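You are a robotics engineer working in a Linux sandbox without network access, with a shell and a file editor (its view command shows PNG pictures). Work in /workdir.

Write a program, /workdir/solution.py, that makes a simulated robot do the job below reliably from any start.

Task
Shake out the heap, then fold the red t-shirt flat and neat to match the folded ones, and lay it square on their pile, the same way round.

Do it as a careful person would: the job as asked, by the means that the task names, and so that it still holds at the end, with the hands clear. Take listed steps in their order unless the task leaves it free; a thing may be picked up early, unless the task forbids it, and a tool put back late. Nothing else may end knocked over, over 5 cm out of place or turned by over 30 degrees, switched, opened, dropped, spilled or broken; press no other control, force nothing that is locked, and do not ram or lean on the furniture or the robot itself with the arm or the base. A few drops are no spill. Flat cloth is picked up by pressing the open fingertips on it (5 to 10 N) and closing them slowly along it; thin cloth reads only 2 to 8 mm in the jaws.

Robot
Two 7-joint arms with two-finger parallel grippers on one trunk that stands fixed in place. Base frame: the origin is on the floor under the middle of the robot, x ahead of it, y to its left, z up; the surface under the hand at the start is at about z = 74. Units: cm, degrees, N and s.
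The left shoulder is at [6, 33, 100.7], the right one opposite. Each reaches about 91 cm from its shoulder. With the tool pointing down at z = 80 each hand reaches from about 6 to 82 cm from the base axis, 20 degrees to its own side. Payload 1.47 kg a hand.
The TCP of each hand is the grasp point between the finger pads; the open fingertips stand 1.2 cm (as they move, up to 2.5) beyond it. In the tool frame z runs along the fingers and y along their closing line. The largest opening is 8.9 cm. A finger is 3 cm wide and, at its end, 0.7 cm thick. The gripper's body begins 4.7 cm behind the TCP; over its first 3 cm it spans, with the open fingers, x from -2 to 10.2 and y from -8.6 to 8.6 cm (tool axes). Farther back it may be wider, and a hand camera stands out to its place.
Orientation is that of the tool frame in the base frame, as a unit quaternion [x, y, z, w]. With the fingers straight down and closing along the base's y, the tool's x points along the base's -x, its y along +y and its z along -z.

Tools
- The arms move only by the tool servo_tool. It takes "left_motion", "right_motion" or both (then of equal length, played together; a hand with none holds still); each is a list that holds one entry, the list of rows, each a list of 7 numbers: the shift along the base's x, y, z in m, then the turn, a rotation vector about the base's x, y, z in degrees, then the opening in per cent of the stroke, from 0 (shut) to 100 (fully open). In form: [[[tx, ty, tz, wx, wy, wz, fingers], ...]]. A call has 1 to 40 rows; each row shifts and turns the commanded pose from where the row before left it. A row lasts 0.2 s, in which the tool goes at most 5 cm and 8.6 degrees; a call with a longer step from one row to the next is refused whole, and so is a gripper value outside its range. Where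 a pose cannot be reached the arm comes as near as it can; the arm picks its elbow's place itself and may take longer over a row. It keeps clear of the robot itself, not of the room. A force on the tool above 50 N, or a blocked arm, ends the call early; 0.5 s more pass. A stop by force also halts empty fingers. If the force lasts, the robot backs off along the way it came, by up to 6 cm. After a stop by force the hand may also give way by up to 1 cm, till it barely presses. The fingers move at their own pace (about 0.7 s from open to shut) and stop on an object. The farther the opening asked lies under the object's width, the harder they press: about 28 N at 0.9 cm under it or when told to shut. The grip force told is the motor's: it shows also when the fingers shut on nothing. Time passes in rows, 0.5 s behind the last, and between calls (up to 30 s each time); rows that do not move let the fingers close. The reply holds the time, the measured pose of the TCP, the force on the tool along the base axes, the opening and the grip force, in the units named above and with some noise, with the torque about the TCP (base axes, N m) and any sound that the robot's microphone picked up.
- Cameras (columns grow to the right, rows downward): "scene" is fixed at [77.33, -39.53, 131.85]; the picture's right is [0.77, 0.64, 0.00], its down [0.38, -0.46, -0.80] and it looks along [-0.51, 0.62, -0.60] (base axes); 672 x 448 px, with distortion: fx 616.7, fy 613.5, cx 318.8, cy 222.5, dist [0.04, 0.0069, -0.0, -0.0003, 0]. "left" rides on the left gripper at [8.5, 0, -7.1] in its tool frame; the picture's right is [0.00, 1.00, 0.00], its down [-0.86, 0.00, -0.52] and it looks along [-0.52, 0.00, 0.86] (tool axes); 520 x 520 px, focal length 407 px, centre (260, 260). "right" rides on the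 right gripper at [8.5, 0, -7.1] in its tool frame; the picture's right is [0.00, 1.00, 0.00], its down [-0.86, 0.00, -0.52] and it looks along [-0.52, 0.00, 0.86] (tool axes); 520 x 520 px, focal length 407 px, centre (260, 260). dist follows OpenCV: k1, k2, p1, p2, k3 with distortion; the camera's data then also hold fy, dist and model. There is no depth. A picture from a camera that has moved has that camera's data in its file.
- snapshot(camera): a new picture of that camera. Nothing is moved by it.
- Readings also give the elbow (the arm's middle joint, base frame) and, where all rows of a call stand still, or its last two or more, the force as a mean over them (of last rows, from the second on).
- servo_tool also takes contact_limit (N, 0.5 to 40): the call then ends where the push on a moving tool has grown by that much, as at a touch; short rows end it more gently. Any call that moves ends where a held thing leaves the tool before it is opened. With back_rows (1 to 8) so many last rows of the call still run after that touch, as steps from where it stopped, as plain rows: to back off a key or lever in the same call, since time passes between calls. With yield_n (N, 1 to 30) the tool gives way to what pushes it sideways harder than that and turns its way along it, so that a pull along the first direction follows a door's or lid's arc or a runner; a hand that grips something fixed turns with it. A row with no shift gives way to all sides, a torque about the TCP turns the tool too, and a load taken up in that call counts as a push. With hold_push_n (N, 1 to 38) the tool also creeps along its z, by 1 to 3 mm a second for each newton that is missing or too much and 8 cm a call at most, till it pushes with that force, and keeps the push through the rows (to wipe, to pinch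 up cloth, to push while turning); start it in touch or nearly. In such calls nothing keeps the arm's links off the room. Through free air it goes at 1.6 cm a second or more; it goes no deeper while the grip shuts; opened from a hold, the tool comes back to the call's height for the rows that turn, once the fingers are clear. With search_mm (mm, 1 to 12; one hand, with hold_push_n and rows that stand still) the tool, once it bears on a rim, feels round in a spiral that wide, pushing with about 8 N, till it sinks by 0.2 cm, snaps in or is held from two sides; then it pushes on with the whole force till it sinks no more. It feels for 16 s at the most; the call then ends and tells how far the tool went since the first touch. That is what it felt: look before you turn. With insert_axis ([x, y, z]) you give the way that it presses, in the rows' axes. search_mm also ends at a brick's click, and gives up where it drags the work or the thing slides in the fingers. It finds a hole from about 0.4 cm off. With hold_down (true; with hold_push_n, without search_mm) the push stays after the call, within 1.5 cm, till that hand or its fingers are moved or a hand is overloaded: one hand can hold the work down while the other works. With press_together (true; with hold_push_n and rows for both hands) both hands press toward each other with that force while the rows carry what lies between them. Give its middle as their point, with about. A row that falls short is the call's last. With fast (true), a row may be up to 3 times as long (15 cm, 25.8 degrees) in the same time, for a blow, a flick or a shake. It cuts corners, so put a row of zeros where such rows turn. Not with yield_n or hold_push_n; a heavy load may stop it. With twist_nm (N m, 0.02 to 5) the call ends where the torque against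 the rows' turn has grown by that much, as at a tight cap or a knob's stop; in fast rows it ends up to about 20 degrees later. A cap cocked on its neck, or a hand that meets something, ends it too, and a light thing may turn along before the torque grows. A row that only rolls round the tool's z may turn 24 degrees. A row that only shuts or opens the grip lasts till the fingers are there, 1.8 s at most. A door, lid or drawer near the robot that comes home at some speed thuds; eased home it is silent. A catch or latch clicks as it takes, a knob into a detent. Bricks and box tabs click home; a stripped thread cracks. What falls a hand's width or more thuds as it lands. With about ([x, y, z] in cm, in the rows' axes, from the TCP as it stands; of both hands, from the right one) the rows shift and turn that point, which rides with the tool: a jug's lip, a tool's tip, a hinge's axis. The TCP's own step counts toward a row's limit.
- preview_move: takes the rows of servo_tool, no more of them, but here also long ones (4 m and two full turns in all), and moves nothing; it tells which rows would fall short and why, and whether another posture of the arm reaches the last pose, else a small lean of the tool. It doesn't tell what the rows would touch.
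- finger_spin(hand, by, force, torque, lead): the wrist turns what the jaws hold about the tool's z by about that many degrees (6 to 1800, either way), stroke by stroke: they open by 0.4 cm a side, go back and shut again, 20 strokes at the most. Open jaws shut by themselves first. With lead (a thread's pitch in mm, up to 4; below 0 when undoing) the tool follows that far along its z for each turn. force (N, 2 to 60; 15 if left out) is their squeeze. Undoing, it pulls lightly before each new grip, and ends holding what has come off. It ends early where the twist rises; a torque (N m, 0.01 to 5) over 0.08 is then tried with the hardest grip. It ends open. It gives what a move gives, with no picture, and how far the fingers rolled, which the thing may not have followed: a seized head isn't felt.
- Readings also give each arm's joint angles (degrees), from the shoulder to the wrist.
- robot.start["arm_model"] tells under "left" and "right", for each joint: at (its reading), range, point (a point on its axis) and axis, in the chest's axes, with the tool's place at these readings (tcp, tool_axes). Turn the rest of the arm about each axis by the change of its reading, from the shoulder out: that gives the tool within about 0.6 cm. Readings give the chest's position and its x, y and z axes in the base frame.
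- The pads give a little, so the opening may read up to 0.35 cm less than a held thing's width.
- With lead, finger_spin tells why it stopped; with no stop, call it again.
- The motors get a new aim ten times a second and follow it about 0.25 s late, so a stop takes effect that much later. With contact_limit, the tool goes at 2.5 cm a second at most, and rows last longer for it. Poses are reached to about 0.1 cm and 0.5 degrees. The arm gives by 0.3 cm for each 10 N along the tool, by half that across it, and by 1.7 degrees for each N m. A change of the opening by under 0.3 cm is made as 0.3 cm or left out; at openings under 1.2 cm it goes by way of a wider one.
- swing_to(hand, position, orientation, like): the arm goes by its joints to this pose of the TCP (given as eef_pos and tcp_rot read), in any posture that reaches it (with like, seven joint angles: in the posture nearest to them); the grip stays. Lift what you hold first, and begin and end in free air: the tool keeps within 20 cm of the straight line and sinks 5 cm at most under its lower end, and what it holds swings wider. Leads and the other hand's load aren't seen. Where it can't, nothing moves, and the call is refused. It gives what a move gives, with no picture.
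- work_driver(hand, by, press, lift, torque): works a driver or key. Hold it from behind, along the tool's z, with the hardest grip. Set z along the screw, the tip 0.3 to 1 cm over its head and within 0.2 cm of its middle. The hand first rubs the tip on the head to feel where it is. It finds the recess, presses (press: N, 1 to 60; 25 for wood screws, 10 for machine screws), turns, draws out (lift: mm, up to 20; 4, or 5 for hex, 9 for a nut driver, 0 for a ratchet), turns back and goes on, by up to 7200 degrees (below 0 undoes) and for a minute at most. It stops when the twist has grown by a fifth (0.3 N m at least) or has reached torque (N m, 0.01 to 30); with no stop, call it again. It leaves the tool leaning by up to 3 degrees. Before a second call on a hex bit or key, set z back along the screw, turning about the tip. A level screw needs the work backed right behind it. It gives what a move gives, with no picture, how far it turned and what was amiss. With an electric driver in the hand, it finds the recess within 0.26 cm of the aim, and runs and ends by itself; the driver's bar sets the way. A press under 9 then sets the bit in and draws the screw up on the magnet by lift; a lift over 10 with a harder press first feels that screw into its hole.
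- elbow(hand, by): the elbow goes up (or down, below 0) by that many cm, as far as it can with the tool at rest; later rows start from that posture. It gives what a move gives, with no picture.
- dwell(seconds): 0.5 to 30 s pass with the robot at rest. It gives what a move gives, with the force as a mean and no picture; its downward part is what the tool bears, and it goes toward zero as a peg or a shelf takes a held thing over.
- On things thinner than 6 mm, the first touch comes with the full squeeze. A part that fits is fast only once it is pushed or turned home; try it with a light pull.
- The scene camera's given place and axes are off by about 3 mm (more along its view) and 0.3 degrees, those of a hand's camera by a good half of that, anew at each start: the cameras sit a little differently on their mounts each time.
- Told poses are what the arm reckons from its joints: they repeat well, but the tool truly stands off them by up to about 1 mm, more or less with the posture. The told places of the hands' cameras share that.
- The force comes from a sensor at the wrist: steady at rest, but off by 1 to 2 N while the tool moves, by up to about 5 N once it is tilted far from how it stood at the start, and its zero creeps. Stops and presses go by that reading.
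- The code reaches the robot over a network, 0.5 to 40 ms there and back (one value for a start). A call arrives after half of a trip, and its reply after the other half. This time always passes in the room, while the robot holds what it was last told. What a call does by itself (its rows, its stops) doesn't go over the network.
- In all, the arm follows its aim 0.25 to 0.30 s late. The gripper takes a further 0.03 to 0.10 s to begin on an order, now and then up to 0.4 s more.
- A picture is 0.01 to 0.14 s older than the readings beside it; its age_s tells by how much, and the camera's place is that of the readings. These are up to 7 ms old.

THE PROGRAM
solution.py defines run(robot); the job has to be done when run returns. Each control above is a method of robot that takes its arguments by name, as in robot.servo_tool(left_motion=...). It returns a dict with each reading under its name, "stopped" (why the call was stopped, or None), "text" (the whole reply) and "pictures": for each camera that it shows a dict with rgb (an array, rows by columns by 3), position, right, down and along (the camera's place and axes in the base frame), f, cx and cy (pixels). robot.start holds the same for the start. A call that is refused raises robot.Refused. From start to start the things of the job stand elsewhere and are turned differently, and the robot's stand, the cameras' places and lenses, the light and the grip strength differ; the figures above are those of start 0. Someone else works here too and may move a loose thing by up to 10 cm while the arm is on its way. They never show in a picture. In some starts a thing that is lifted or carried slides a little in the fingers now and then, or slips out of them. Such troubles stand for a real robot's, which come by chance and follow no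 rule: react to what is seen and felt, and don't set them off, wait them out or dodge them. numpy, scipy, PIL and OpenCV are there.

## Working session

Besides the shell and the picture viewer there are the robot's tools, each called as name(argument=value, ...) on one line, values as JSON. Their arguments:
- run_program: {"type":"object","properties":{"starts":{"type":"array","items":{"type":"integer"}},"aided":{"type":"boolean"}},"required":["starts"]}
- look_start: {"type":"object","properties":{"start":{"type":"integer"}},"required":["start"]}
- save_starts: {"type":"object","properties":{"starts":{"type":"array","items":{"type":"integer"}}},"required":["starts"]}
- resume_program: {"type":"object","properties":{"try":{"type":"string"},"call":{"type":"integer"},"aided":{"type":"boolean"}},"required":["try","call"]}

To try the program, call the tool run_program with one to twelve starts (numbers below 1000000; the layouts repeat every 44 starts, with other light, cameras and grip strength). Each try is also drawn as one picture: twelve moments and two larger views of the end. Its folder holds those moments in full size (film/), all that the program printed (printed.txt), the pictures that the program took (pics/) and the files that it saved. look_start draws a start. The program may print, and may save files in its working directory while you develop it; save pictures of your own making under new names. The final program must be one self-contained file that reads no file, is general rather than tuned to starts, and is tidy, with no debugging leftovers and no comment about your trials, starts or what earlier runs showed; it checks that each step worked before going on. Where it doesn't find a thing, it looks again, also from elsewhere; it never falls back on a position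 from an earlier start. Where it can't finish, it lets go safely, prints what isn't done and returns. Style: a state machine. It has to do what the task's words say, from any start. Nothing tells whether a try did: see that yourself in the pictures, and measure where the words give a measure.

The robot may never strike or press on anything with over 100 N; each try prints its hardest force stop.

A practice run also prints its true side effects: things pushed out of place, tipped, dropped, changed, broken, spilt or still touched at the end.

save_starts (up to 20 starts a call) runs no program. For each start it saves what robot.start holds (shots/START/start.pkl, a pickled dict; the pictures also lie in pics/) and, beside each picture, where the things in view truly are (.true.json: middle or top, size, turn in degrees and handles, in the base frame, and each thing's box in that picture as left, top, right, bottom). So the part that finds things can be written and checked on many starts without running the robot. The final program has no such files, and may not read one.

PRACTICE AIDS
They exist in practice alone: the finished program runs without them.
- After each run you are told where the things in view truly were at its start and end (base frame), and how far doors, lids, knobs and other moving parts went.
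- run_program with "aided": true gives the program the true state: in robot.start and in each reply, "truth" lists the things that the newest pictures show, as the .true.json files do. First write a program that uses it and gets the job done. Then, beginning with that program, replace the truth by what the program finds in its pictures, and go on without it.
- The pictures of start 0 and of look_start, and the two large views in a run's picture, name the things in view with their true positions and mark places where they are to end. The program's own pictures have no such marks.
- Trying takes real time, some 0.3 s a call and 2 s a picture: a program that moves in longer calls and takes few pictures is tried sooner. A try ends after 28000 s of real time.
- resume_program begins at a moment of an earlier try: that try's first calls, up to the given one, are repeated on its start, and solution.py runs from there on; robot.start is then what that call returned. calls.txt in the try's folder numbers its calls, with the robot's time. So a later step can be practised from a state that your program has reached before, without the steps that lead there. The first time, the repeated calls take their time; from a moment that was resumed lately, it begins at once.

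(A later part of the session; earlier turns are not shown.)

View /workdir/tmp/m.png

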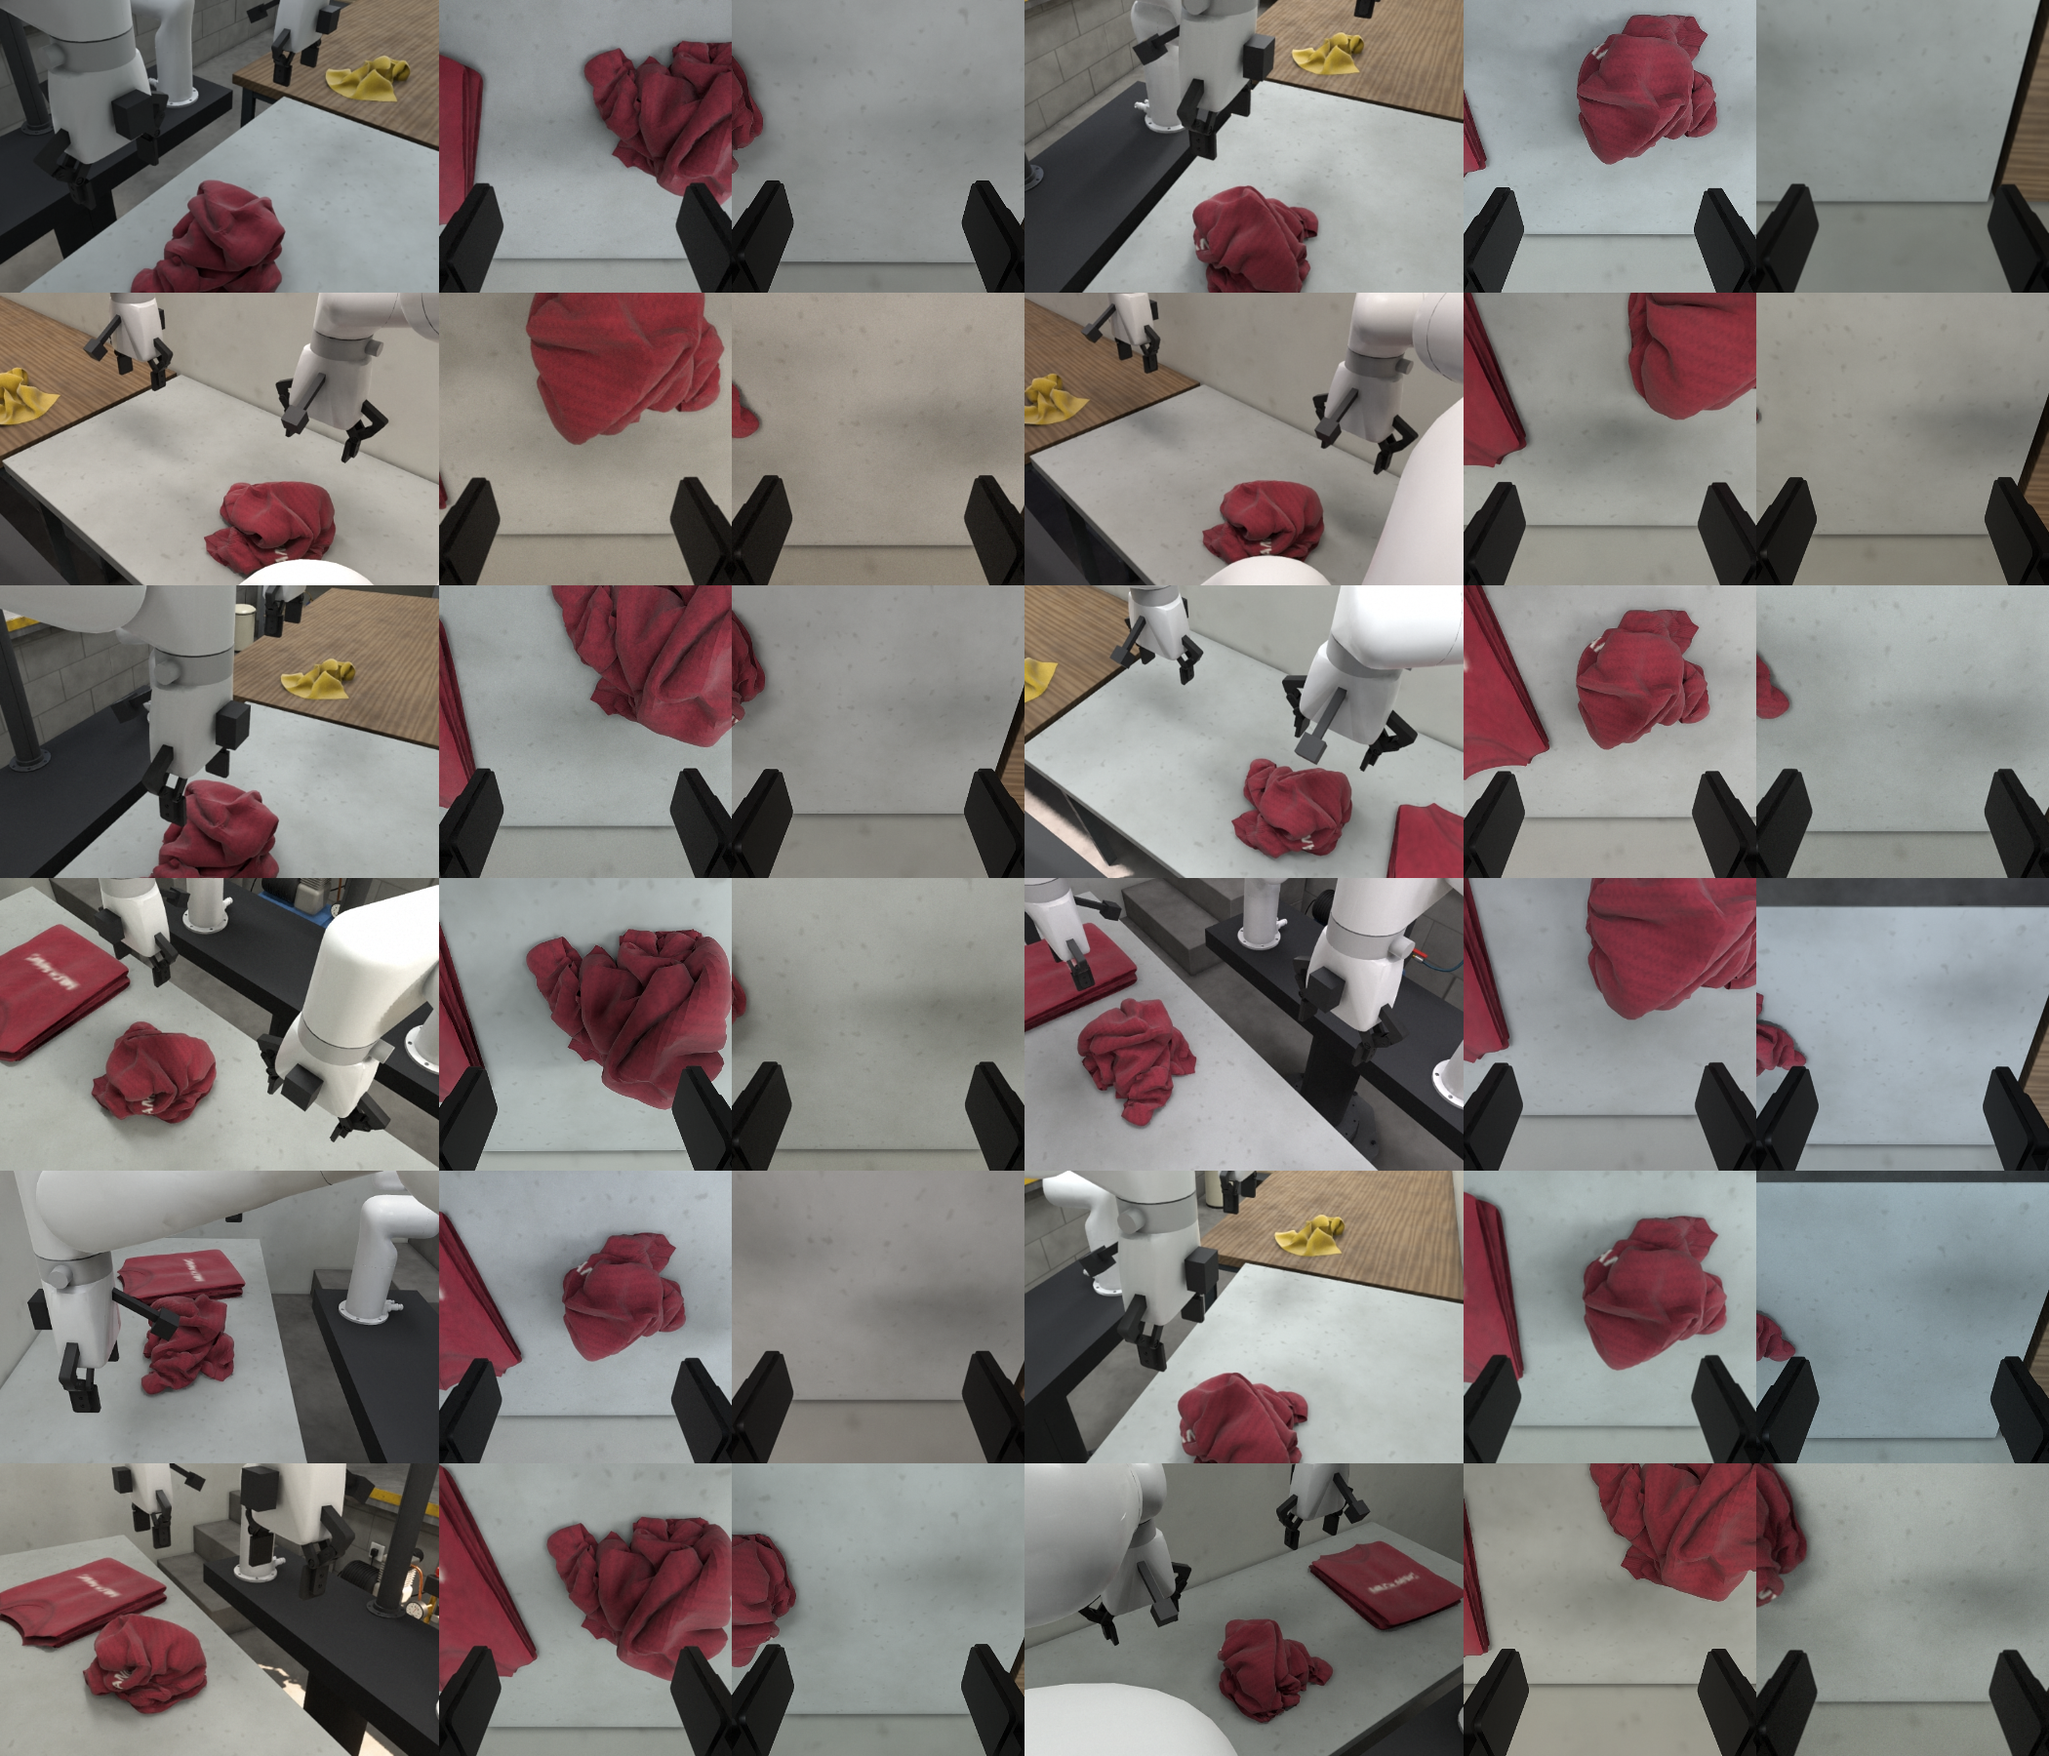

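save_starts(starts=[12,13,14,15,16,17,18,19,20,21,22,23,24,25,26,27])

```text
shots/12: start.pkl, pics/000_scene.true.json, pics/000_right.true.json, pics/000_left.true.json
shots/13: start.pkl, pics/000_scene.true.json, pics/000_right.true.json, pics/000_left.true.json
shots/14: start.pkl, pics/000_scene.true.json, pics/000_right.true.json, pics/000_left.true.json
shots/15: start.pkl, pics/000_scene.true.json, pics/000_right.true.json, pics/000_left.true.json
shots/16: start.pkl, pics/000_scene.true.json, pics/000_right.true.json, pics/000_left.true.json
shots/17: start.pkl, pics/000_scene.true.json, pics/000_right.true.json, pics/000_left.true.json
shots/18: start.pkl, pics/000_scene.true.json, pics/000_right.true.json, pics/000_left.true.json
shots/19: start.pkl, pics/000_scene.true.json, pics/000_right.true.json, pics/000_left.true.json
shots/20: start.pkl, pics/000_scene.true.json, pics/000_right.true.json, pics/000_left.true.json
shots/21: start.pkl, pics/000_scene.true.json, pics/000_right.true.json, pics/000_left.true.json
shots/22: start.pkl, pics/000_scene.true.json, pics/000_right.true.json, pics/000_left.true.json
shots/23: start.pkl, pics/000_scene.true.json, pics/000_right.true.json, pics/000_left.true.json
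shots/24: start.pkl, pics/000_scene.true.json, pics/000_right.true.json, pics/000_left.true.json
shots/25: start.pkl, pics/000_scene.true.json, pics/000_right.true.json, pics/000_left.true.json
shots/26: start.pkl, pics/000_scene.true.json, pics/000_right.true.json, pics/000_left.true.json
shots/27: start.pkl, pics/000_scene.true.json, pics/000_right.true.json, pics/000_left.true.json
```

save_starts(starts=[28,29,30,31,32,33,34,35,36,37,38,39,40,41,42,43])

```text
shots/28: start.pkl, pics/000_scene.true.json, pics/000_right.true.json, pics/000_left.true.json
shots/29: start.pkl, pics/000_scene.true.json, pics/000_right.true.json, pics/000_left.true.json
shots/30: start.pkl, pics/000_scene.true.json, pics/000_right.true.json, pics/000_left.true.json
shots/31: start.pkl, pics/000_scene.true.json, pics/000_right.true.json, pics/000_left.true.json
shots/32: start.pkl, pics/000_scene.true.json, pics/000_right.true.json, pics/000_left.true.json
shots/33: start.pkl, pics/000_scene.true.json, pics/000_right.true.json, pics/000_left.true.json
shots/34: start.pkl, pics/000_scene.true.json, pics/000_right.true.json, pics/000_left.true.json
shots/35: start.pkl, pics/000_scene.true.json, pics/000_right.true.json, pics/000_left.true.json
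shots/36: start.pkl, pics/000_scene.true.json, pics/000_right.true.json, pics/000_left.true.json
shots/37: start.pkl, pics/000_scene.true.json, pics/000_right.true.json, pics/000_left.true.json
shots/38: start.pkl, pics/000_scene.true.json, pics/000_right.true.json, pics/000_left.true.json
shots/39: start.pkl, pics/000_scene.true.json, pics/000_right.true.json, pics/000_left.true.json
shots/40: start.pkl, pics/000_scene.true.json, pics/000_right.true.json, pics/000_left.true.json
shots/41: start.pkl, pics/000_scene.true.json, pics/000_right.true.json, pics/000_left.true.json
shots/42: start.pkl, pics/000_scene.true.json, pics/000_right.true.json, pics/000_left.true.json
shots/43: start.pkl, pics/000_scene.true.json, pics/000_right.true.json, pics/000_left.true.json
```

```bash
cd /workdir; python3 -c "
import pickle, numpy as np, cv2, json, glob
for i in range(44):
    th={}
    for f in glob.glob(f'shots/{i}/pics/*.true.json'):
        for t in json.load(open(f))['things']:
            th[(t['name'],t['centre'][2])]=t
    s=''
    for k,t in sorted(th.items(),reverse=True):
        if 'work' in k[0]: s+=f\" heap {t['centre']} neck {np.round(np.array(t['neck'])-t['centre'],1)} top {t['top_z']}\"
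        else: s+=f\" | {k[0][:6]} {t['centre']} {t.get('yaw')}\"
    d=pickle.load(open(f'shots/{i}/start.pkl','rb'))
    print(i,s, d['left_joint angles'][0],d['right_joint angles'][0])
ims=[]
for i in range(12,44):
    d=pickle.load(open(f'shots/{i}/start.pkl','rb'))
    ims.append(cv2.resize(d['pictures']['scene']['rgb'],(390,260)))
ims+= [ims[0]*0]*3
im=np.vstack([np.hstack(ims[i*5:i*5+5]) for i in range(7)])
cv2.imwrite('tmp/m.png',im[...,::-1])
"
```

```text
0  heap [50.7, -3.7, 78.4] neck [10.9 -3.2 -4. ] top 88.4 | folded [56.4, -51.2, 76.9] -106.0 | folded [57.9, -50.5, 74.9] -109.0 80.7 100.9
1  heap [47.3, -13.2, 78.4] neck [-10.9   3.1  -4. ] top 88.4 82.3 -63.4
2  heap [40.7, -3.7, 78.4] neck [10.9 -3.2 -4. ] top 88.4 | folded [53.0, -47.8, 76.9] -92.0 | folded [54.7, -47.7, 74.9] -95.0 50.5 83.4
3  heap [50.7, -3.7, 78.4] neck [10.9 -3.2 -4. ] top 88.4 | folded [53.3, -42.5, 76.9] -88.0 | folded [54.8, -41.8, 74.9] -90.0 90.2 25.5
4  heap [52.4, -13.2, 78.4] neck [-11.    3.1  -4. ] top 88.4 -28.3 82.1
5  heap [50.7, -3.7, 78.4] neck [10.9 -3.2 -4. ] top 88.4 | folded [54.8, -39.2, 76.9] -73.0 | folded [56.0, -38.4, 74.9] -76.0 37.4 47.0
6  heap [42.3, 1.8, 78.4] neck [-10.9   3.1  -4. ] top 88.4 -86.8 38.9
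7  heap [47.3, -8.2, 78.4] neck [-10.9   3.1  -4. ] top 88.4 | folded [51.8, -49.0, 76.9] -79.0 | folded [53.1, -47.6, 74.9] -82.0 74.3 -58.8
8  heap [47.4, -13.2, 78.4] neck [-11.    3.1  -4. ] top 88.4 | folded [50.1, -46.7, 76.9] -75.0 | folded [51.3, -45.7, 74.9] -78.0 39.8 83.8
9  heap [57.4, -13.2, 78.4] neck [-11.    3.1  -4. ] top 88.4 | folded [60.7, -50.8, 76.9] -88.0 | folded [62.4, -50.2, 74.9] -91.0 37.4 -25.9
10  heap [57.3, -3.2, 78.4] neck [-10.9   3.1  -4. ] top 88.4 | folded [60.2, -39.1, 76.9] -93.0 | folded [61.9, -39.2, 74.9] -95.0 75.2 7.5
11  heap [40.7, -3.7, 78.4] neck [10.9 -3.2 -4. ] top 88.4 38.0 86.2
12  heap [45.7, -3.7, 78.4] neck [10.9 -3.2 -4. ] top 88.4 66.7 26.4
13  heap [45.7, -3.7, 78.4] neck [10.9 -3.2 -4. ] top 88.4 | folded [49.9, -47.9, 76.9] -99.0 | folded [51.4, -47.9, 74.9] -101.0 91.2 85.0
14  heap [57.3, -8.2, 78.4] neck [-10.9   3.1  -4. ] top 88.4 54.4 25.7
15  heap [47.4, -13.2, 78.4] neck [-11.    3.1  -4. ] top 88.4 38.4 83.4
16  heap [50.7, -3.7, 78.4] neck [10.9 -3.2 -4. ] top 88.4 75.2 60.1
17  heap [52.4, -13.2, 78.4] neck [-11.    3.1  -4. ] top 88.4 39.3 80.0
18  heap [50.7, -3.7, 78.4] neck [10.9 -3.2 -4. ] top 88.4 34.9 82.8
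19  heap [47.4, -13.2, 78.4] neck [-11.    3.1  -4. ] top 88.4 36.3 47.9
20  heap [47.4, -13.2, 78.4] neck [-11.    3.1  -4. ] top 88.4 | folded [49.1, -54.5, 76.9] -73.0 | folded [50.3, -53.7, 74.9] -76.0 37.2 78.6
21  heap [52.4, -13.2, 78.4] neck [-11.    3.1  -4. ] top 88.4 16.2 80.7
22  heap [47.4, -13.2, 78.4] neck [-11.    3.1  -4. ] top 88.4 95.7 82.0
23  heap [50.7, -3.7, 78.4] neck [10.9 -3.2 -4. ] top 88.4 | folded [55.1, -39.6, 76.9] -69.0 | folded [56.1, -39.2, 74.9] -72.0 72.8 26.9
24  heap [50.7, -3.7, 78.4] neck [10.9 -3.2 -4. ] top 88.4 | folded [56.0, -49.7, 76.9] -76.0 97.1 84.6
25  heap [52.4, -13.2, 78.4] neck [-11.    3.1  -4. ] top 88.4 40.4 83.4
26  heap [50.7, -3.7, 78.4] neck [10.9 -3.2 -4. ] top 88.4 | folded [52.2, -41.4, 76.9] -82.0 | folded [53.6, -40.0, 74.9] -85.0 79.3 26.6
27  heap [42.4, -13.2, 78.4] neck [-11.    3.1  -4. ] top 88.4 120.2 82.5
28  heap [50.7, -3.7, 78.4] neck [10.9 -3.2 -4. ] top 88.4 38.2 26.6
29  heap [40.7, -8.7, 78.4] neck [10.9 -3.2 -4. ] top 88.4 | folded [50.9, -52.8, 76.9] -74.0 | folded [52.0, -51.8, 74.9] -76.0 39.3 84.0
30  heap [55.7, -8.7, 78.4] neck [10.9 -3.2 -4. ] top 88.4 37.5 86.1
31  heap [47.3, -8.2, 78.4] neck [-10.9   3.1  -4. ] top 88.4 86.5 61.8
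32  heap [52.3, -8.3, 78.4] neck [-10.9   3.2  -4. ] top 88.4 55.9 43.6
33  heap [52.3, -8.2, 78.4] neck [-10.9   3.1  -4. ] top 88.4 | folded [64.3, -44.7, 76.9] -94.0 34.3 83.4
34  heap [57.3, -3.2, 78.4] neck [-10.9   3.1  -4. ] top 88.4 | folded [59.7, -34.4, 76.9] -102.0 | folded [61.2, -34.1, 74.9] -105.0 -66.0 29.1
35  heap [42.3, -8.3, 78.4] neck [-10.9   3.2  -4. ] top 88.4 | folded [50.7, -41.8, 76.9] -81.0 | folded [52.0, -40.2, 74.9] -83.0 78.8 42.2
36  heap [57.3, 1.7, 78.4] neck [-10.9   3.2  -4. ] top 88.4 -40.4 18.6
37  heap [47.4, -13.2, 78.4] neck [-11.    3.1  -4. ] top 88.4 40.5 47.7
38  heap [47.4, -13.2, 78.4] neck [-11.    3.1  -4. ] top 88.4 | folded [50.7, -46.2, 76.9] -73.0 | folded [51.8, -45.3, 74.9] -75.0 39.3 -68.0
39  heap [47.3, -8.3, 78.4] neck [-10.9   3.2  -4. ] top 88.4 86.6 27.0
40  heap [47.4, -13.2, 78.4] neck [-11.    3.1  -4. ] top 88.4 | folded [53.5, -46.7, 76.9] -98.0 | folded [55.1, -46.8, 74.9] -100.0 40.2 114.4
41  heap [50.7, -3.7, 78.4] neck [10.9 -3.2 -4. ] top 88.4 75.9 -50.5
42  heap [47.3, -3.3, 78.4] neck [-10.9   3.2  -4. ] top 88.4 | folded [46.9, -38.6, 76.9] -86.0 | folded [48.4, -37.6, 74.9] -88.0 -23.4 49.0
43  heap [57.4, -13.2, 78.4] neck [-11.    3.1  -4. ] top 88.4 38.2 84.6
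```

View /workdir/tmp/m.png

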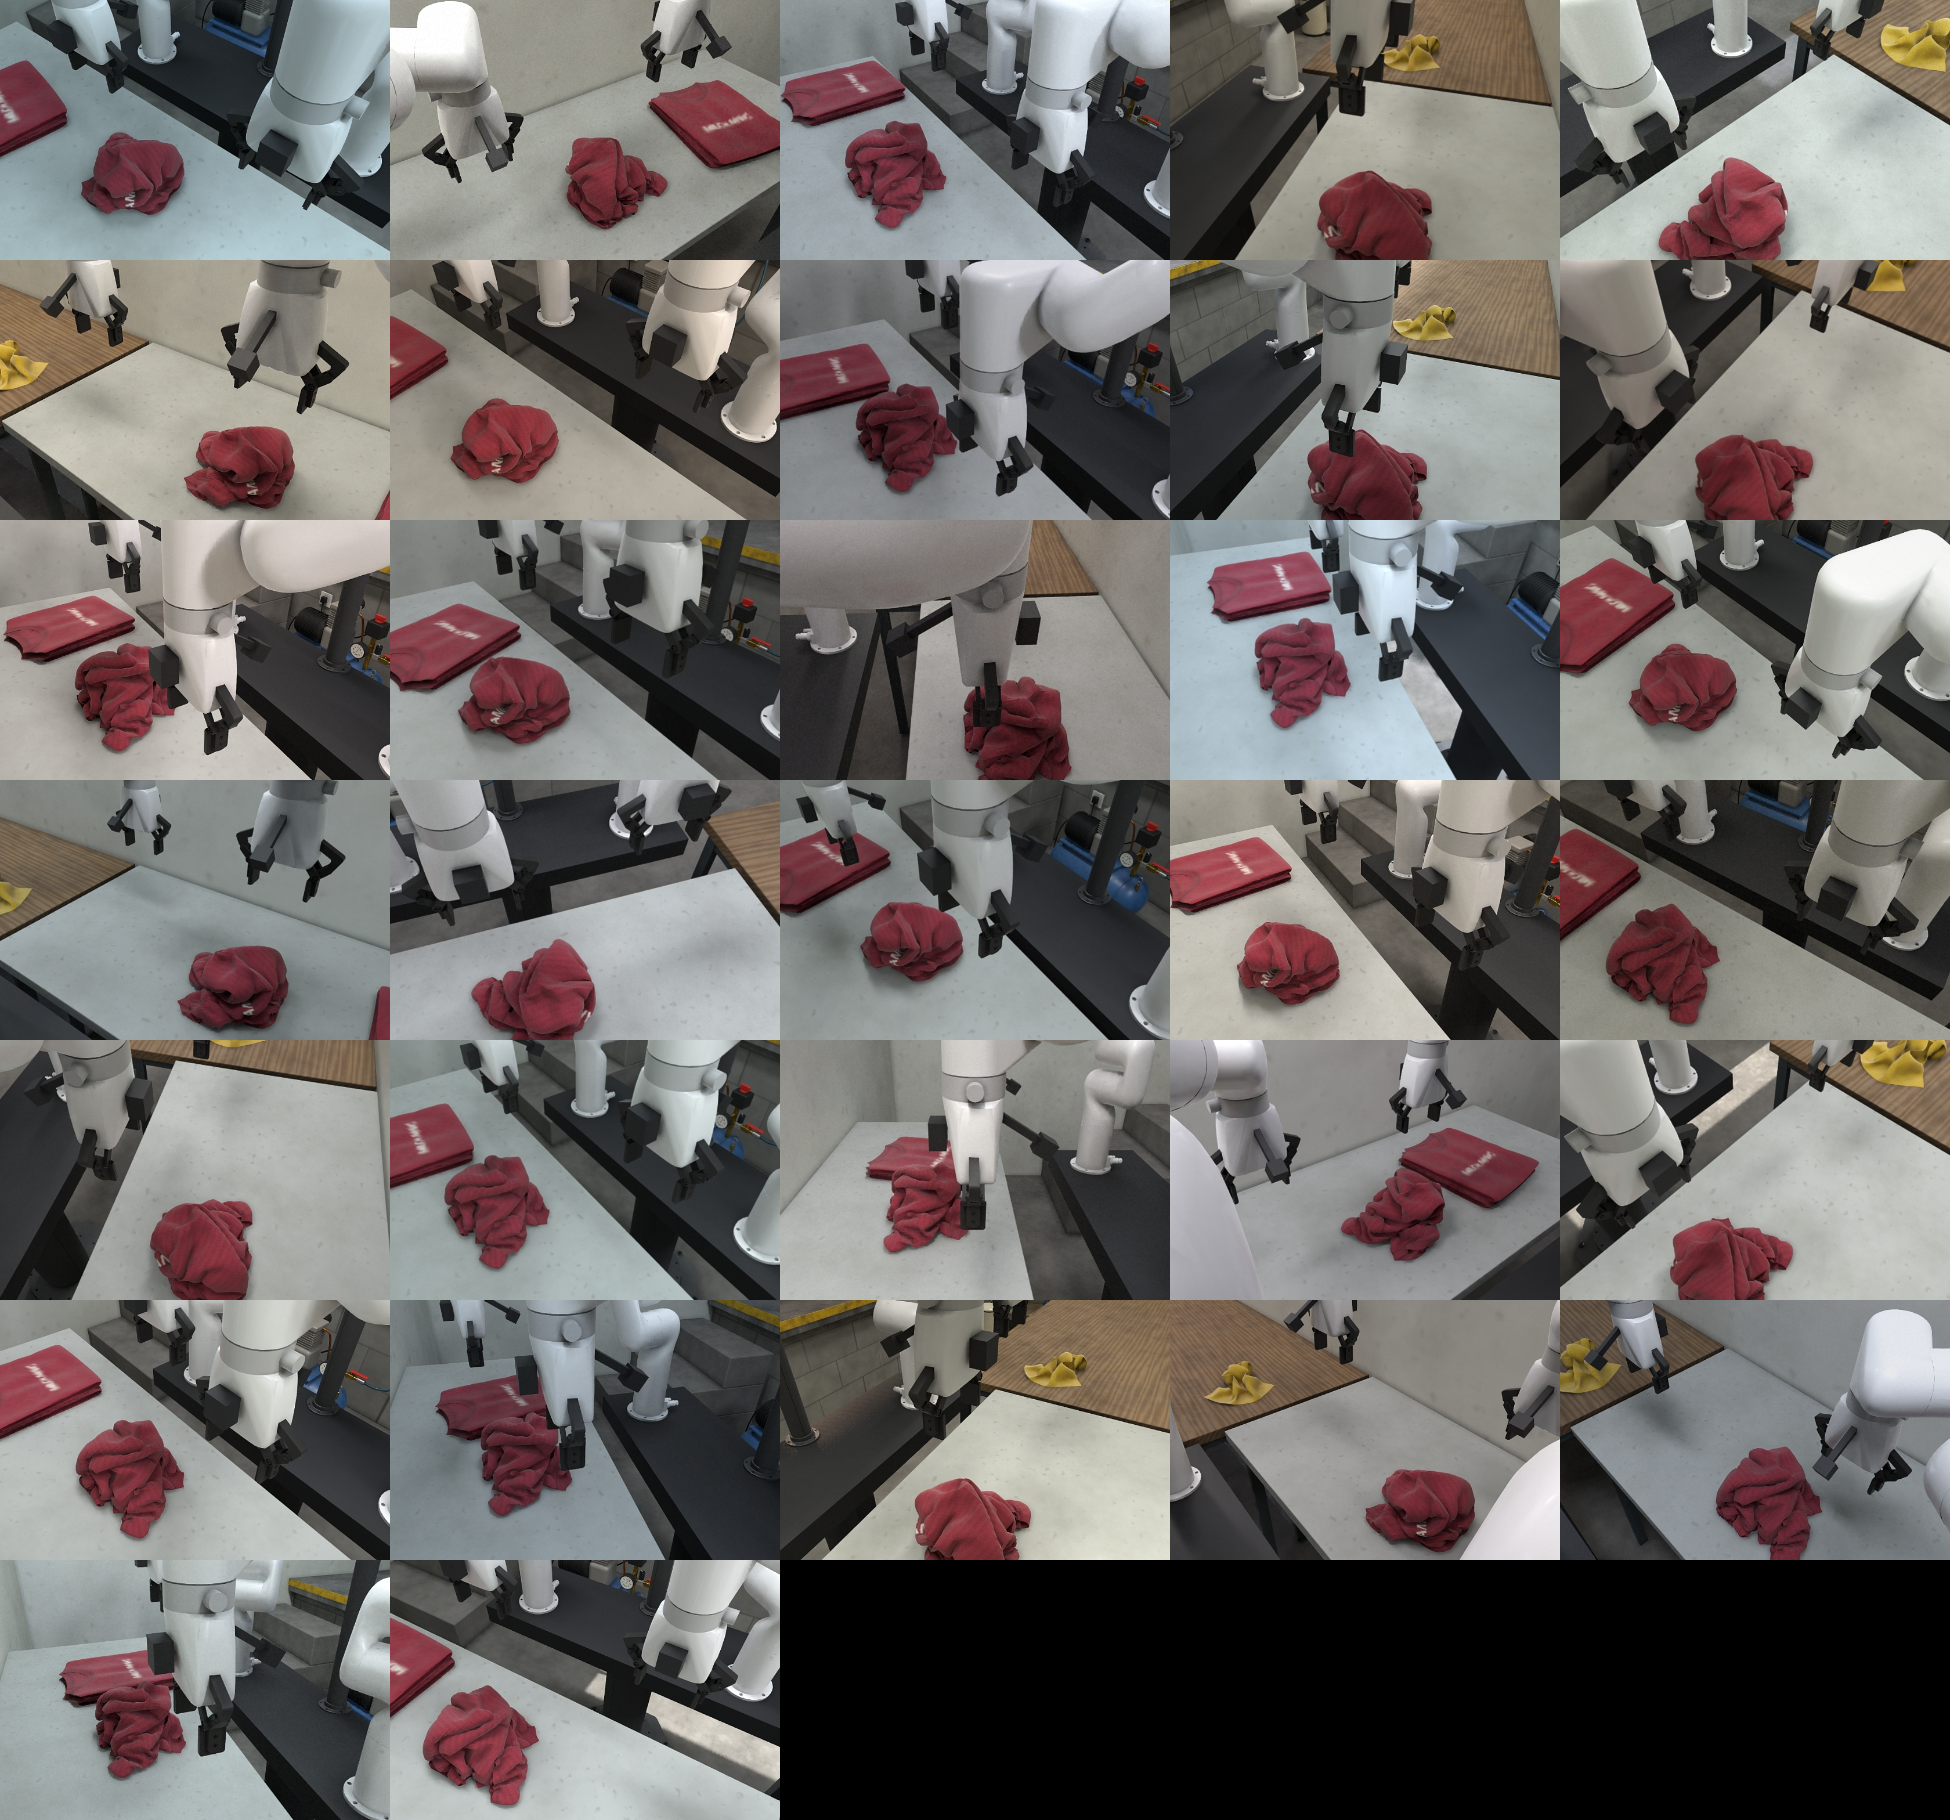

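```bash
cd /workdir; which gcc g++ cc clang rustc go; python3 --version; lscpu | head -20; mkdir -p src; cat > src/base.py <<'EOF'
import time, pickle
import numpy as np
import cv2
from scipy.spatial.transform import Rotation as Rot

SIDES = ('left', 'right')
DOWN = Rot.from_quat([0, 1, 0, 0])


def orient(yaw=0.0, pitch=0.0, roll=0.0):
    """Tool down, then rolled about x, pitched forward about y, turned about z."""
    return Rot.from_euler('z', yaw, degrees=True) * Rot.from_euler('y', -pitch, degrees=True) * Rot.from_euler('x', roll, degrees=True) * DOWN


class Bot:
    def __init__(self, robot):
        self.robot = robot
        self.r = robot.start
        self.grip = {s: 100.0 if self.r[s + '_grip_width'] > 1.5 else 0.0 for s in SIDES}
        self.n = 0

    def pos(self, s):
        return np.array(self.r[s + '_eef_pos'], float)

    def rot(self, s):
        return Rot.from_quat(self.r[s + '_tcp_rot'])

    def take(self, r):
        self.r = {**self.r, **r}
        if r.get('stopped'):
            print('STOP', r['stopped'])
        return r

    def rows(self, s, pts, rots, grips):
        p, q = self.pos(s), self.rot(s)
        out = []
        for a, b, g in zip(pts, rots, grips):
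            out.append([*((np.array(a) - p) / 100), *(b * q.inv()).as_rotvec(degrees=True), float(g)])
            p, q = np.array(a), b
        return [[float(v) for v in row] for row in out]

    def move(self, step=4.5, turn=8.0, wait=0, **kw):
        goals = {s: kw.pop(s) for s in SIDES if s in kw}
        n = 1
        full = {}
        for s, g in goals.items():
            g = list(g) + [None] * (3 - len(g))
            p = self.pos(s) if g[0] is None else np.array(g[0], float)
            q = self.rot(s) if g[1] is None else g[1]
            if g[2] is not None:
                self.grip[s] = g[2]
            full[s] = (p, q)
            n = max(n, int(np.ceil(np.linalg.norm(p - self.pos(s)) / step)), int(np.ceil(np.degrees((q * self.rot(s).inv()).magnitude()) / turn)))
        rows = {}
        for s, (p, q) in full.items():
            rv = (q * self.rot(s).inv()).as_rotvec()
            ts = list(np.arange(1, n + 1) / n) + [1.0] * wait
            rows[s] = self.rows(s, [self.pos(s) + t * (p - self.pos(s)) for t in ts], [Rot.from_rotvec(rv * t) * self.rot(s) for t in ts], [self.grip[s]] * len(ts))
        r = self.play(rows, **kw)
        for s, (p, q) in full.items():
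            e = np.linalg.norm(self.pos(s) - p)
            if e > 0.6 and 'contact_limit' not in kw:
                print('short', s, p, self.pos(s), r['text'][-300:])
        return r

    def play(self, rows, **kw):
        n = len(next(iter(rows.values())))
        for i in range(0, n, 40):
            r = self.take(self.robot.servo_tool(**{s + '_motion': [v[i:i + 40]] for s, v in rows.items()}, **kw))
            if r.get('stopped'):
                break
        return r

    def snap(self, cam, tag=''):
        r = self.take(self.robot.snapshot(camera=cam))
        pic = r['pictures'][cam]
        self.n += 1
        pickle.dump({'pic': pic, 'r': {k: v for k, v in r.items() if k != 'pictures'}}, open(f'snap_{self.n:03d}_{cam}_{tag}.pkl', 'wb'))
        return pic

    def say(self, tag):
        r = self.r
        print(tag, 't', r['clock'], 'wall %.0f' % (time.time() - T0), *[f"| {s[0]} {r[s+'_eef_pos']} F {r[s+'_force']} w {r[s+'_grip_width']} j {r[s+'_joint angles']}" for s in SIDES])
        for t in (r.get('truth') or {}).get('things', []) if isinstance(r.get('truth'), dict) else (r.get('truth') or []):
            if 'work' in t['name']:
                print('    ', t)

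T0 = time.time()
EOF
cat src/base.py > solution.py; cat >> solution.py <<'EOF'

def run(robot):
    b = Bot(robot)
    print(robot.start.get('truth'))
    b.say('start')
    r = b.move(left=([40, 25, 125], orient(0, -31)), right=([40, -30, 125], orient(0, -31)))
    print(r['text'], list(r['pictures']))
    b.say('up')
    b.snap('left'); b.snap('right')
    b.move(left=([45, 20, 135], orient(0, -20)), right=([45, -45, 120], orient(0, -25)))
    b.say('up2')
    b.snap('left'); b.snap('right')
    r = robot.preview_move(left_motion=[[[0.0, 0, 0.3, 0, 0, 0, 100]]])
    print(r)
    b.move(right=([52, -3, 100], orient(0, 0)), left=([40, 35, 105], orient(0, 0)))
    b.move(right=([52, -3, 83], orient(0, 0)))
    b.say('down')
    b.move(right=(None, None, 0), wait=4)
    b.say('shut')
    b.move(right=([52, -3, 110], orient(0, 0)))
    b.say('lift')
    b.snap('scene')
    b.move(right=([55, 0, 150], orient(20, 80)))
    b.say('lift')
    b.snap('scene')
    b.move(left=([35, 45, 105], orient(-60, 50)))
    b.snap('left')
    b.say('end')
EOF
```

```text
Python 3.13.15
which: no gcc in (/usr/local/sbin:/usr/local/bin:/usr/sbin:/usr/bin:/sbin:/bin)
which: no g++ in (/usr/local/sbin:/usr/local/bin:/usr/sbin:/usr/bin:/sbin:/bin)
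which: no cc in (/usr/local/sbin:/usr/local/bin:/usr/sbin:/usr/bin:/sbin:/bin)
which: no clang in (/usr/local/sbin:/usr/local/bin:/usr/sbin:/usr/bin:/sbin:/bin)
which: no rustc in (/usr/local/sbin:/usr/local/bin:/usr/sbin:/usr/bin:/sbin:/bin)
which: no go in (/usr/local/sbin:/usr/local/bin:/usr/sbin:/usr/bin:/sbin:/bin)
bash: lscpu: command not found
```

run_program(starts=[0], aided=true)

```text
start 0: the program ran to its end; ended at 21 s after 16 calls; force stops 0; side effects: work shirt is still touched; picture: runs/005_start0/film.png
truly, at the start (base frame, cm): red work t-shirt middle [50.7, -3.7, 78.4], its own corners (two of the hem, then the upper outer ends) [[41.3, -4.5, 74.3], [51.7, -1.9, 74.2], [42.6, -16.2, 75.2], [43.8, 2.2, 74.1]], the middle of its top edge [61.6, -6.9, 74.4], 12% lying open; folded red t-shirt middle [56.4, -51.2, 76.9], turned -106.0 degrees; folded red t-shirt middle [57.9, -50.5, 74.9], turned -109.0 degrees
truly, at the end (base frame, cm): red work t-shirt middle [58.9, 3.0, 134.6], its own corners (two of the hem, then the upper outer ends) [[54.3, -3.1, 120.7], [59.4, -0.5, 131.5], [66.4, 4.1, 123.0], [55.3, 3.6, 110.5]], the middle of its top edge [62.5, 3.4, 119.9], 7% lying open
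 F [-0.1, 0.2, -0.1] w 8.87 j [36.0, -32.3, -30.2, 128.2, -15.7, 81.0, -167.7] | r [52.01, -2.9, 83.03] F [-0.1, -0.4, 0.9] w 0.99 j [160.7, -45.0, -116.5, 105.0, -46.3, 60.9, -117.5]
     {'name': 'red work t-shirt', 'centre': [50.9, -3.2, 77.6], 'corners': [[41.6, 3.5, 78.6], [45.4, -18.6, 74.8], [61.8, -10.8, 75.0], [58.0, 4.1, 77.9]], 'top_z': 85.8, 'own_corners': [[41.3, -4.5, 74.3], [51.7, -1.8, 74.1], [43.7, -16.8, 75.2], [43.8, 2.2, 74.1]], 'lies_open': 0.12, 'neck': [61.9, -6.7, 74.4]}
lift t 15.2 wall 67 | l [39.93, 35.01, 105.05] F [0.2, 0.0, -0.2] w 8.87 j [36.0, -32.3, -30.2, 128.2, -15.7, 81.0, -167.7] | r [51.97, -3.06, 109.98] F [0.1, -0.5, -1.8] w 0.95 j [162.8, -33.0, -103.8, 74.2, -32.5, 95.8, -127.3]
     {'name': 'red work t-shirt', 'centre': [50.1, -1.6, 93.4], 'corners': [[38.1, -3.8, 86.0], [47.1, -11.7, 96.4], [60.3, -0.8, 105.7], [48.1, 10.5, 77.4]], 'top_z': 112.7, 'own_corners': [[41.2, -7.9, 86.4], [49.1, -1.8, 91.1], [50.5, -6.4, 77.0], [41.4, 0.8, 74.2]], 'lies_open': 0.1, 'neck': [53.1, 5.2, 76.3]}
lift t 18.1 wall 91 | l [39.93, 35.01, 105.05] F [0.0, -0.2, -0.1] w 8.87 j [36.0, -32.3, -30.2, 128.2, -15.7, 81.0, -167.7] | r [54.95, 0.08, 150.09] F [-1.3, 1.6, -2.8] w 0.92 j [122.1, -14.0, -67.5, 73.9, -60.5, 42.8, -136.4]
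     {'name': 'red work t-shirt', 'centre': [59.1, 3.2, 134.7], 'corners': [[48.3, 5.1, 121.0], [55.2, -5.1, 130.5], [67.3, -2.5, 136.6], [69.3, 9.7, 122.3]], 'top_z': 156.5, 'own_corners': [[54.8, -3.2, 120.7], [59.6, -0.1, 131.4], [67.0, 4.2, 123.3], [56.0, 5.1, 110.6]], 'lies_open': 0.08, 'neck': [62.8, 3.7, 120.0]}
short left [ 35.  45. 105.] [ 36.77  41.58 105.06] dth: 0.92
right_finger_force: 24.7
right_joint angles: [122.1, -14.0, -67.5, 73.9, -60.5, 42.9, -136.4]
right_elbow: [12.81, -34.8, 129.6]
left joints allow a turn about the tool's z of: [0.0, -360.0]
chest position: [-0.0, 0.01, 100.7]
chest axes: [[1.0, 0.0, 0.0], [0.0, 1.0, 0.0], [0.0, 0.0, 1.0]]
end t 20.9 wall 114 | l [36.77, 41.58, 105.06] F [0.5, -0.1, -0.1] w 8.87 j [81.5, -115.7, -36.3, 137.6, -59.6, 110.8, -175.3] | r [54.98, 0.07, 150.03] F [-0.9, 1.2, -2.8] w 0.92 j [122.1, -14.0, -67.5, 73.9, -60.5, 42.9, -136.4]
     {'name': 'red work t-shirt', 'centre': [58.9, 3.0, 134.6], 'corners': [[47.9, 5.1, 121.1], [54.2, -4.4, 127.6], [67.3, -2.4, 136.5], [68.6, 9.5, 121.9]], 'top_z': 156.4, 'own_corners': [[54.3, -3.1, 120.7], [59.4, -0.5, 131.5], [66.4, 4.1, 123.0], [55.3, 3.6, 110.5]], 'lies_open': 0.07, 'neck': [62.5, 3.4, 119.9]}
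```

```bash
cd /workdir; ls -R runs/005_start0 | head -60; cat runs/005_start0/printed.txt | cut -c1-400 | head -70; cat runs/005_start0/calls.txt | cut -c1-200
```

```text
runs/005_start0:
calls.txt
film
film.png
pics
printed.txt
snap_001_left_.pkl
snap_002_right_.pkl
snap_003_left_.pkl
snap_004_right_.pkl
snap_005_scene_.pkl
snap_006_scene_.pkl
snap_007_left_.pkl
solution.py

runs/005_start0/film:
00_0s.png
01_0s.png
02_8s.png
03_8s.png
04_13s.png
05_13s.png
06_15s.png
07_15s.png
08_18s.png
09_18s.png
10_21s.png
11_21s.png

runs/005_start0/pics:
000_left.json
000_left.png
000_right.json
000_right.png
000_scene.json
000_scene.png
002_left.json
002_left.png
003_right.json
003_right.png
005_left.json
005_left.png
006_right.json
006_right.png
014_scene.json
014_scene.png
016_scene.json
016_scene.png
018_left.json
018_left.png
[{'name': 'red work t-shirt', 'centre': [50.7, -3.7, 78.4], 'corners': [[41.7, 3.4, 74.3], [44.1, -18.2, 74.7], [61.5, -10.9, 75.0], [57.0, 3.8, 80.1]], 'top_z': 88.4, 'own_corners': [[41.3, -4.5, 74.3], [51.7, -1.9, 74.2], [42.6, -16.2, 75.2], [43.8, 2.2, 74.1]], 'lies_open': 0.12, 'neck': [61.6, -6.9, 74.4]}, {'name': 'folded red t-shirt', 'centre': [56.4, -51.2, 76.9], 'size': [28.6, 37.2, 2.0]
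start t 0.0 wall 0 | l [46.4, 23.43, 98.93] F [0.0, 0.0, 0.0] w 8.87 j [80.7, -24.0, -59.2, 124.3, -21.8, 70.0, -148.4] | r [45.73, -17.88, 100.62] F [0.0, 0.0, 0.0] w 8.87 j [100.9, -32.2, -66.3, 119.4, -30.1, 76.7, -134.1]
     {'name': 'red work t-shirt', 'centre': [50.7, -3.7, 78.4], 'corners': [[41.7, 3.4, 74.3], [44.1, -18.2, 74.7], [61.5, -10.9, 75.0], [57.0, 3.8, 80.1]], 'top_z': 88.4, 'own_corners': [[41.3, -4.5, 74.3], [51.7, -1.9, 74.2], [42.6, -16.2, 75.2], [43.8, 2.2, 74.1]], 'lies_open': 0.12, 'neck': [61.6, -6.9, 74.4]}
clock: 2.8
left_eef_pos: [39.98, 24.99, 124.96]
left_tcp_rot: [-0.002, 0.964, -0.001, -0.267]
left_force: [-0.2, -0.3, 0.2]
left_wrist_torque: [0.05, -0.03, -0.03]
left_grip_width: 8.87
left_finger_force: 0.1
left_joint angles: [28.2, 21.5, -34.8, 41.3, 16.9, 151.0, -175.2]
left_elbow: [20.4, 28.7, 126.41]
right_eef_pos: [39.97, -30.03, 124.97]
right_tcp_rot: [0.001, 0.964, 0.002, -0.266]
right_force: [1.2, -0.7, 1.2]
right_wrist_torque: [0.08, 0.04, -0.03]
right_grip_width: 8.87
right_finger_force: 0.0
right_joint angles: [144.1, -31.6, -99.4, 43.7, -17.2, 151.6, -144.4]
right_elbow: [22.11, -38.19, 125.2]
left joints allow a turn about the tool's z of: [0.0, -260.0]
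right joints allow a turn about the tool's z of: [340.0, -40.0]
chest position: [-0.0, 0.01, 100.7]
chest axes: [[1.0, 0.0, 0.0], [0.0, 1.0, 0.0], [0.0, 0.0, 1.0]] []
up t 2.8 wall 2 | l [39.98, 24.99, 124.96] F [-0.2, -0.3, 0.2] w 8.87 j [28.2, 21.5, -34.8, 41.3, 16.9, 151.0, -175.2] | r [39.97, -30.03, 124.97] F [1.2, -0.7, 1.2] w 8.87 j [144.1, -31.6, -99.4, 43.7, -17.2, 151.6, -144.4]
     {'name': 'red work t-shirt', 'centre': [50.7, -3.7, 78.4], 'corners': [[41.7, 3.4, 74.3], [44.1, -18.2, 74.7], [61.5, -10.9, 75.0], [57.0, 3.8, 80.1]], 'top_z': 88.4, 'own_corners': [[41.3, -4.5, 74.3], [51.7, -1.9, 74.2], [42.6, -16.2, 75.2], [43.8, 2.2, 74.1]], 'lies_open': 0.12, 'neck': [61.6, -6.9, 74.4]}
short left [ 45.  20. 135.] [ 40.33  24.64 125.46] .5, -96.4, 46.6, -23.1, 149.8, -151.2]
right_elbow: [21.5, -39.99, 125.09]
left joints allow a turn about the tool's z of: [0.0, -250.0]
right joints allow a turn about the tool's z of: [350.0, -30.0]
chest position: [-0.0, 0.01, 100.7]
chest axes: [[1.0, 0.0, 0.0], [0.0, 1.0, 0.0], [0.0, 0.0, 1.0]]
short right [ 45. -45. 120.] [ 41.25 -33.75 123.73] .5, -96.4, 46.6, -23.1, 149.8, -151.2]
right_elbow: [21.5, -39.99, 125.09]
left joints allow a turn about the tool's z of: [0.0, -250.0]
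right joints allow a turn about the tool's z of: [350.0, -30.0]
chest position: [-0.0, 0.01, 100.7]
chest axes: [[1.0, 0.0, 0.0], [0.0, 1.0, 0.0], [0.0, 0.0, 1.0]]
up2 t 4.6 wall 4 | l [40.33, 24.64, 125.46] F [-0.1, -0.1, 0.2] w 8.87 j [25.3, 24.6, -34.2, 34.7, 19.9, 153.7, -174.4] | r [41.25, -33.75, 123.73] F [0.9, -0.5, 2.0] w 8.87 j [137.8, -32.5, -96.4, 46.6, -23.1, 149.8, -151.2]
     {'name': 'red work t-shirt', 'centre': [50.7, -3.7, 78.4], 'corners': [[41.7, 3.4, 74.3], [44.1, -18.2, 74.7], [61.5, -10.9, 75.0], [57.0, 3.8, 80.1]], 'top_z': 88.4, 'own_corners': [[41.3, -4.5, 74.3], [51.7, -1.9, 74.2], [42.6, -16.2, 75.2], [43.8, 2.2, 74.1]], 'lies_open': 0.12, 'neck': [61.6, -6.9, 74.4]}
{'stopped': None, 'text': 'left hand would fall short: row 1 (row 1: joint 7 at its end (1 is at the shoulder); short by 30.0 cm and 0.0 degrees; no clear posture reaches the last pose from here)', 'left hand would fall short': 'row 1 (row 1: joint 7 at its end (1 is at the shoulder); short by 30.0 cm and 0.0 degrees; no clear posture reaches the last pose from here)', 'truth': [{'name': 'red work
down t 9.1 wall 11 | l [39.93, 35.02, 105.05] F [0.0, 0.0, -0.1] w 8.87 j [36.0, -32.3, -30.2, 128.2, -15.7, 81.0, -167.7] | r [51.94, -2.93, 83.07] F [-0.2, -0.3, 0.2] w 8.87 j [160.6, -44.9, -116.5, 105.1, -46.1, 60.9, -117.7]
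     {'name': 'red work t-shirt', 'centre': [50.7, -3.6, 77.9], 'corners': [[41.6, 3.2, 78.0], [44.2, -18.3, 74.7], [61.5, -10.9, 75.0], [56.7, 4.7, 78.7]], 'top_z': 85.6, 'own_corners': [[41.3, -4.5, 74.3], [51.7, -1.9, 74.1], [42.7, -16.3, 75.2], [43.8, 2.2, 74.1]], 'lies_open': 0.12, 'neck': [61.6, -6.9, 74.4]}
shut t 13.3 wall 49 | l [39.93, 35.01, 105.05] F [-0.1, 0.2, -0.1] w 8.87 j [36.0, -32.3, -30.2, 128.2, -15.7, 81.0, -167.7] | r [52.01, -2.9, 83.03] F [-0.1, -0.4, 0.9] w 0.99 j [160.7, -45.0, -116.5, 105.0, -46.3, 60.9, -117.5]
     {'name': 'red work t-shirt', 'centre': [50.9, -3.2, 77.6], 'corners': [[41.6, 3.5, 78.6], [45.4, -18.6, 74.8], [61.8, -10.8, 75.0], [58.0, 4.1, 77.9]], 'top_z': 85.8, 'own_corners': [[41.3, -4.5, 74.3], [51.7, -1.8, 74.1], [43.7, -16.8, 75.2], [43.8, 2.2, 74.1]], 'lies_open': 0.12, 'neck': [61.9, -6.7, 74.4]}
lift t 15.2 wall 67 | l [39.93, 35.01, 105.05] F [0.2, 0.0, -0.2] w 8.87 j [36.0, -32.3, -30.2, 128.2, -15.7, 81.0, -167.7] | r [51.97, -3.06, 109.98] F [0.1, -0.5, -1.8] w 0.95 j [162.8, -33.0, -103.8, 74.2, -32.5, 95.8, -127.3]
     {'name': 'red work t-shirt', 'centre': [50.1, -1.6, 93.4], 'corners': [[38.1, -3.8, 86.0], [47.1, -11.7, 96.4], [60.3, -0.8, 105.7], [48.1, 10.5, 77.4]], 'top_z': 112.7, 'own_corners': [[41.2, -7.9, 86.4], [49.1, -1.8, 91.1], [50.5, -6.4, 77.0], [41.4, 0.8, 74.2]], 'lies_open': 0.1, 'neck': [53.1, 5.2, 76.3]}
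lift t 18.1 wall 91 | l [39.93, 35.01, 105.05] F [0.0, -0.2, -0.1] w 8.87 j [36.0, -32.3, -30.2, 128.2, -15.7, 81.0, -167.7] | r [54.95, 0.08, 150.09] F [-1.3, 1.6, -2.8] w 0.92 j [122.1, -14.0, -67.5, 73.9, -60.5, 42.8, -136.4]
     {'name': 'red work t-shirt', 'centre': [59.1, 3.2, 134.7], 'corners': [[48.3, 5.1, 121.0], [55.2, -5.1, 130.5], [67.3, -2.5, 136.6], [69.3, 9.7, 122.3]], 'top_z': 156.5, 'own_corners': [[54.8, -3.2, 120.7], [59.6, -0.1, 131.4], [67.0, 4.2, 123.3], [56.0, 5.1, 110.6]], 'lies_open': 0.08, 'neck': [62.8, 3.7, 120.0]}
short left [ 35.  45. 105.] [ 36.77  41.58 105.06] dth: 0.92
right_finger_force: 24.7
right_joint angles: [122.1, -14.0, -67.5, 73.9, -60.5, 42.9, -136.4]
right_elbow: [12.81, -34.8, 129.6]
left joints allow a turn about the tool's z of: [0.0, -360.0]
chest position: [-0.0, 0.01, 100.7]
chest axes: [[1.0, 0.0, 0.0], [0.0, 1.0, 0.0], [0.0, 0.0, 1.0]]
end t 20.9 wall 114 | l [36.77, 41.58, 105.06] F [0.5, -0.1, -0.1] w 8.87 j [81.5, -115.7, -36.3, 137.6, -59.6, 110.8, -175.3] | r [54.98, 0.07, 150.03] F [-0.9, 1.2, -2.8] w 0.92 j [122.1, -14.0, -67.5, 73.9, -60.5, 42.9, -136.4]
     {'name': 'red work t-shirt', 'centre': [58.9, 3.0, 134.6], 'corners': [[47.9, 5.1, 121.1], [54.2, -4.4, 127.6], [67.3, -2.4, 136.5], [68.6, 9.5, 121.9]], 'top_z': 156.4, 'own_corners': [[54.3, -3.1, 120.7], [59.4, -0.5, 131.5], [66.4, 4.1, 123.0], [55.3, 3.6, 110.5]], 'lies_open': 0.07, 'neck': [62.5, 3.4, 119.9]}
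1 2.8 s servo_tool
2 2.8 s snapshot
3 2.8 s snapshot
4 4.6 s servo_tool
5 4.6 s snapshot
6 4.6 s snapshot
7 4.6 s preview_move
8 7.8 s servo_tool
9 9.1 s servo_tool
10 13.3 s servo_tool
11 15.2 s servo_tool
12 15.2 s snapshot
13 18.1 s servo_tool
14 18.1 s snapshot
15 20.9 s servo_tool
16 20.9 s snapshot
```

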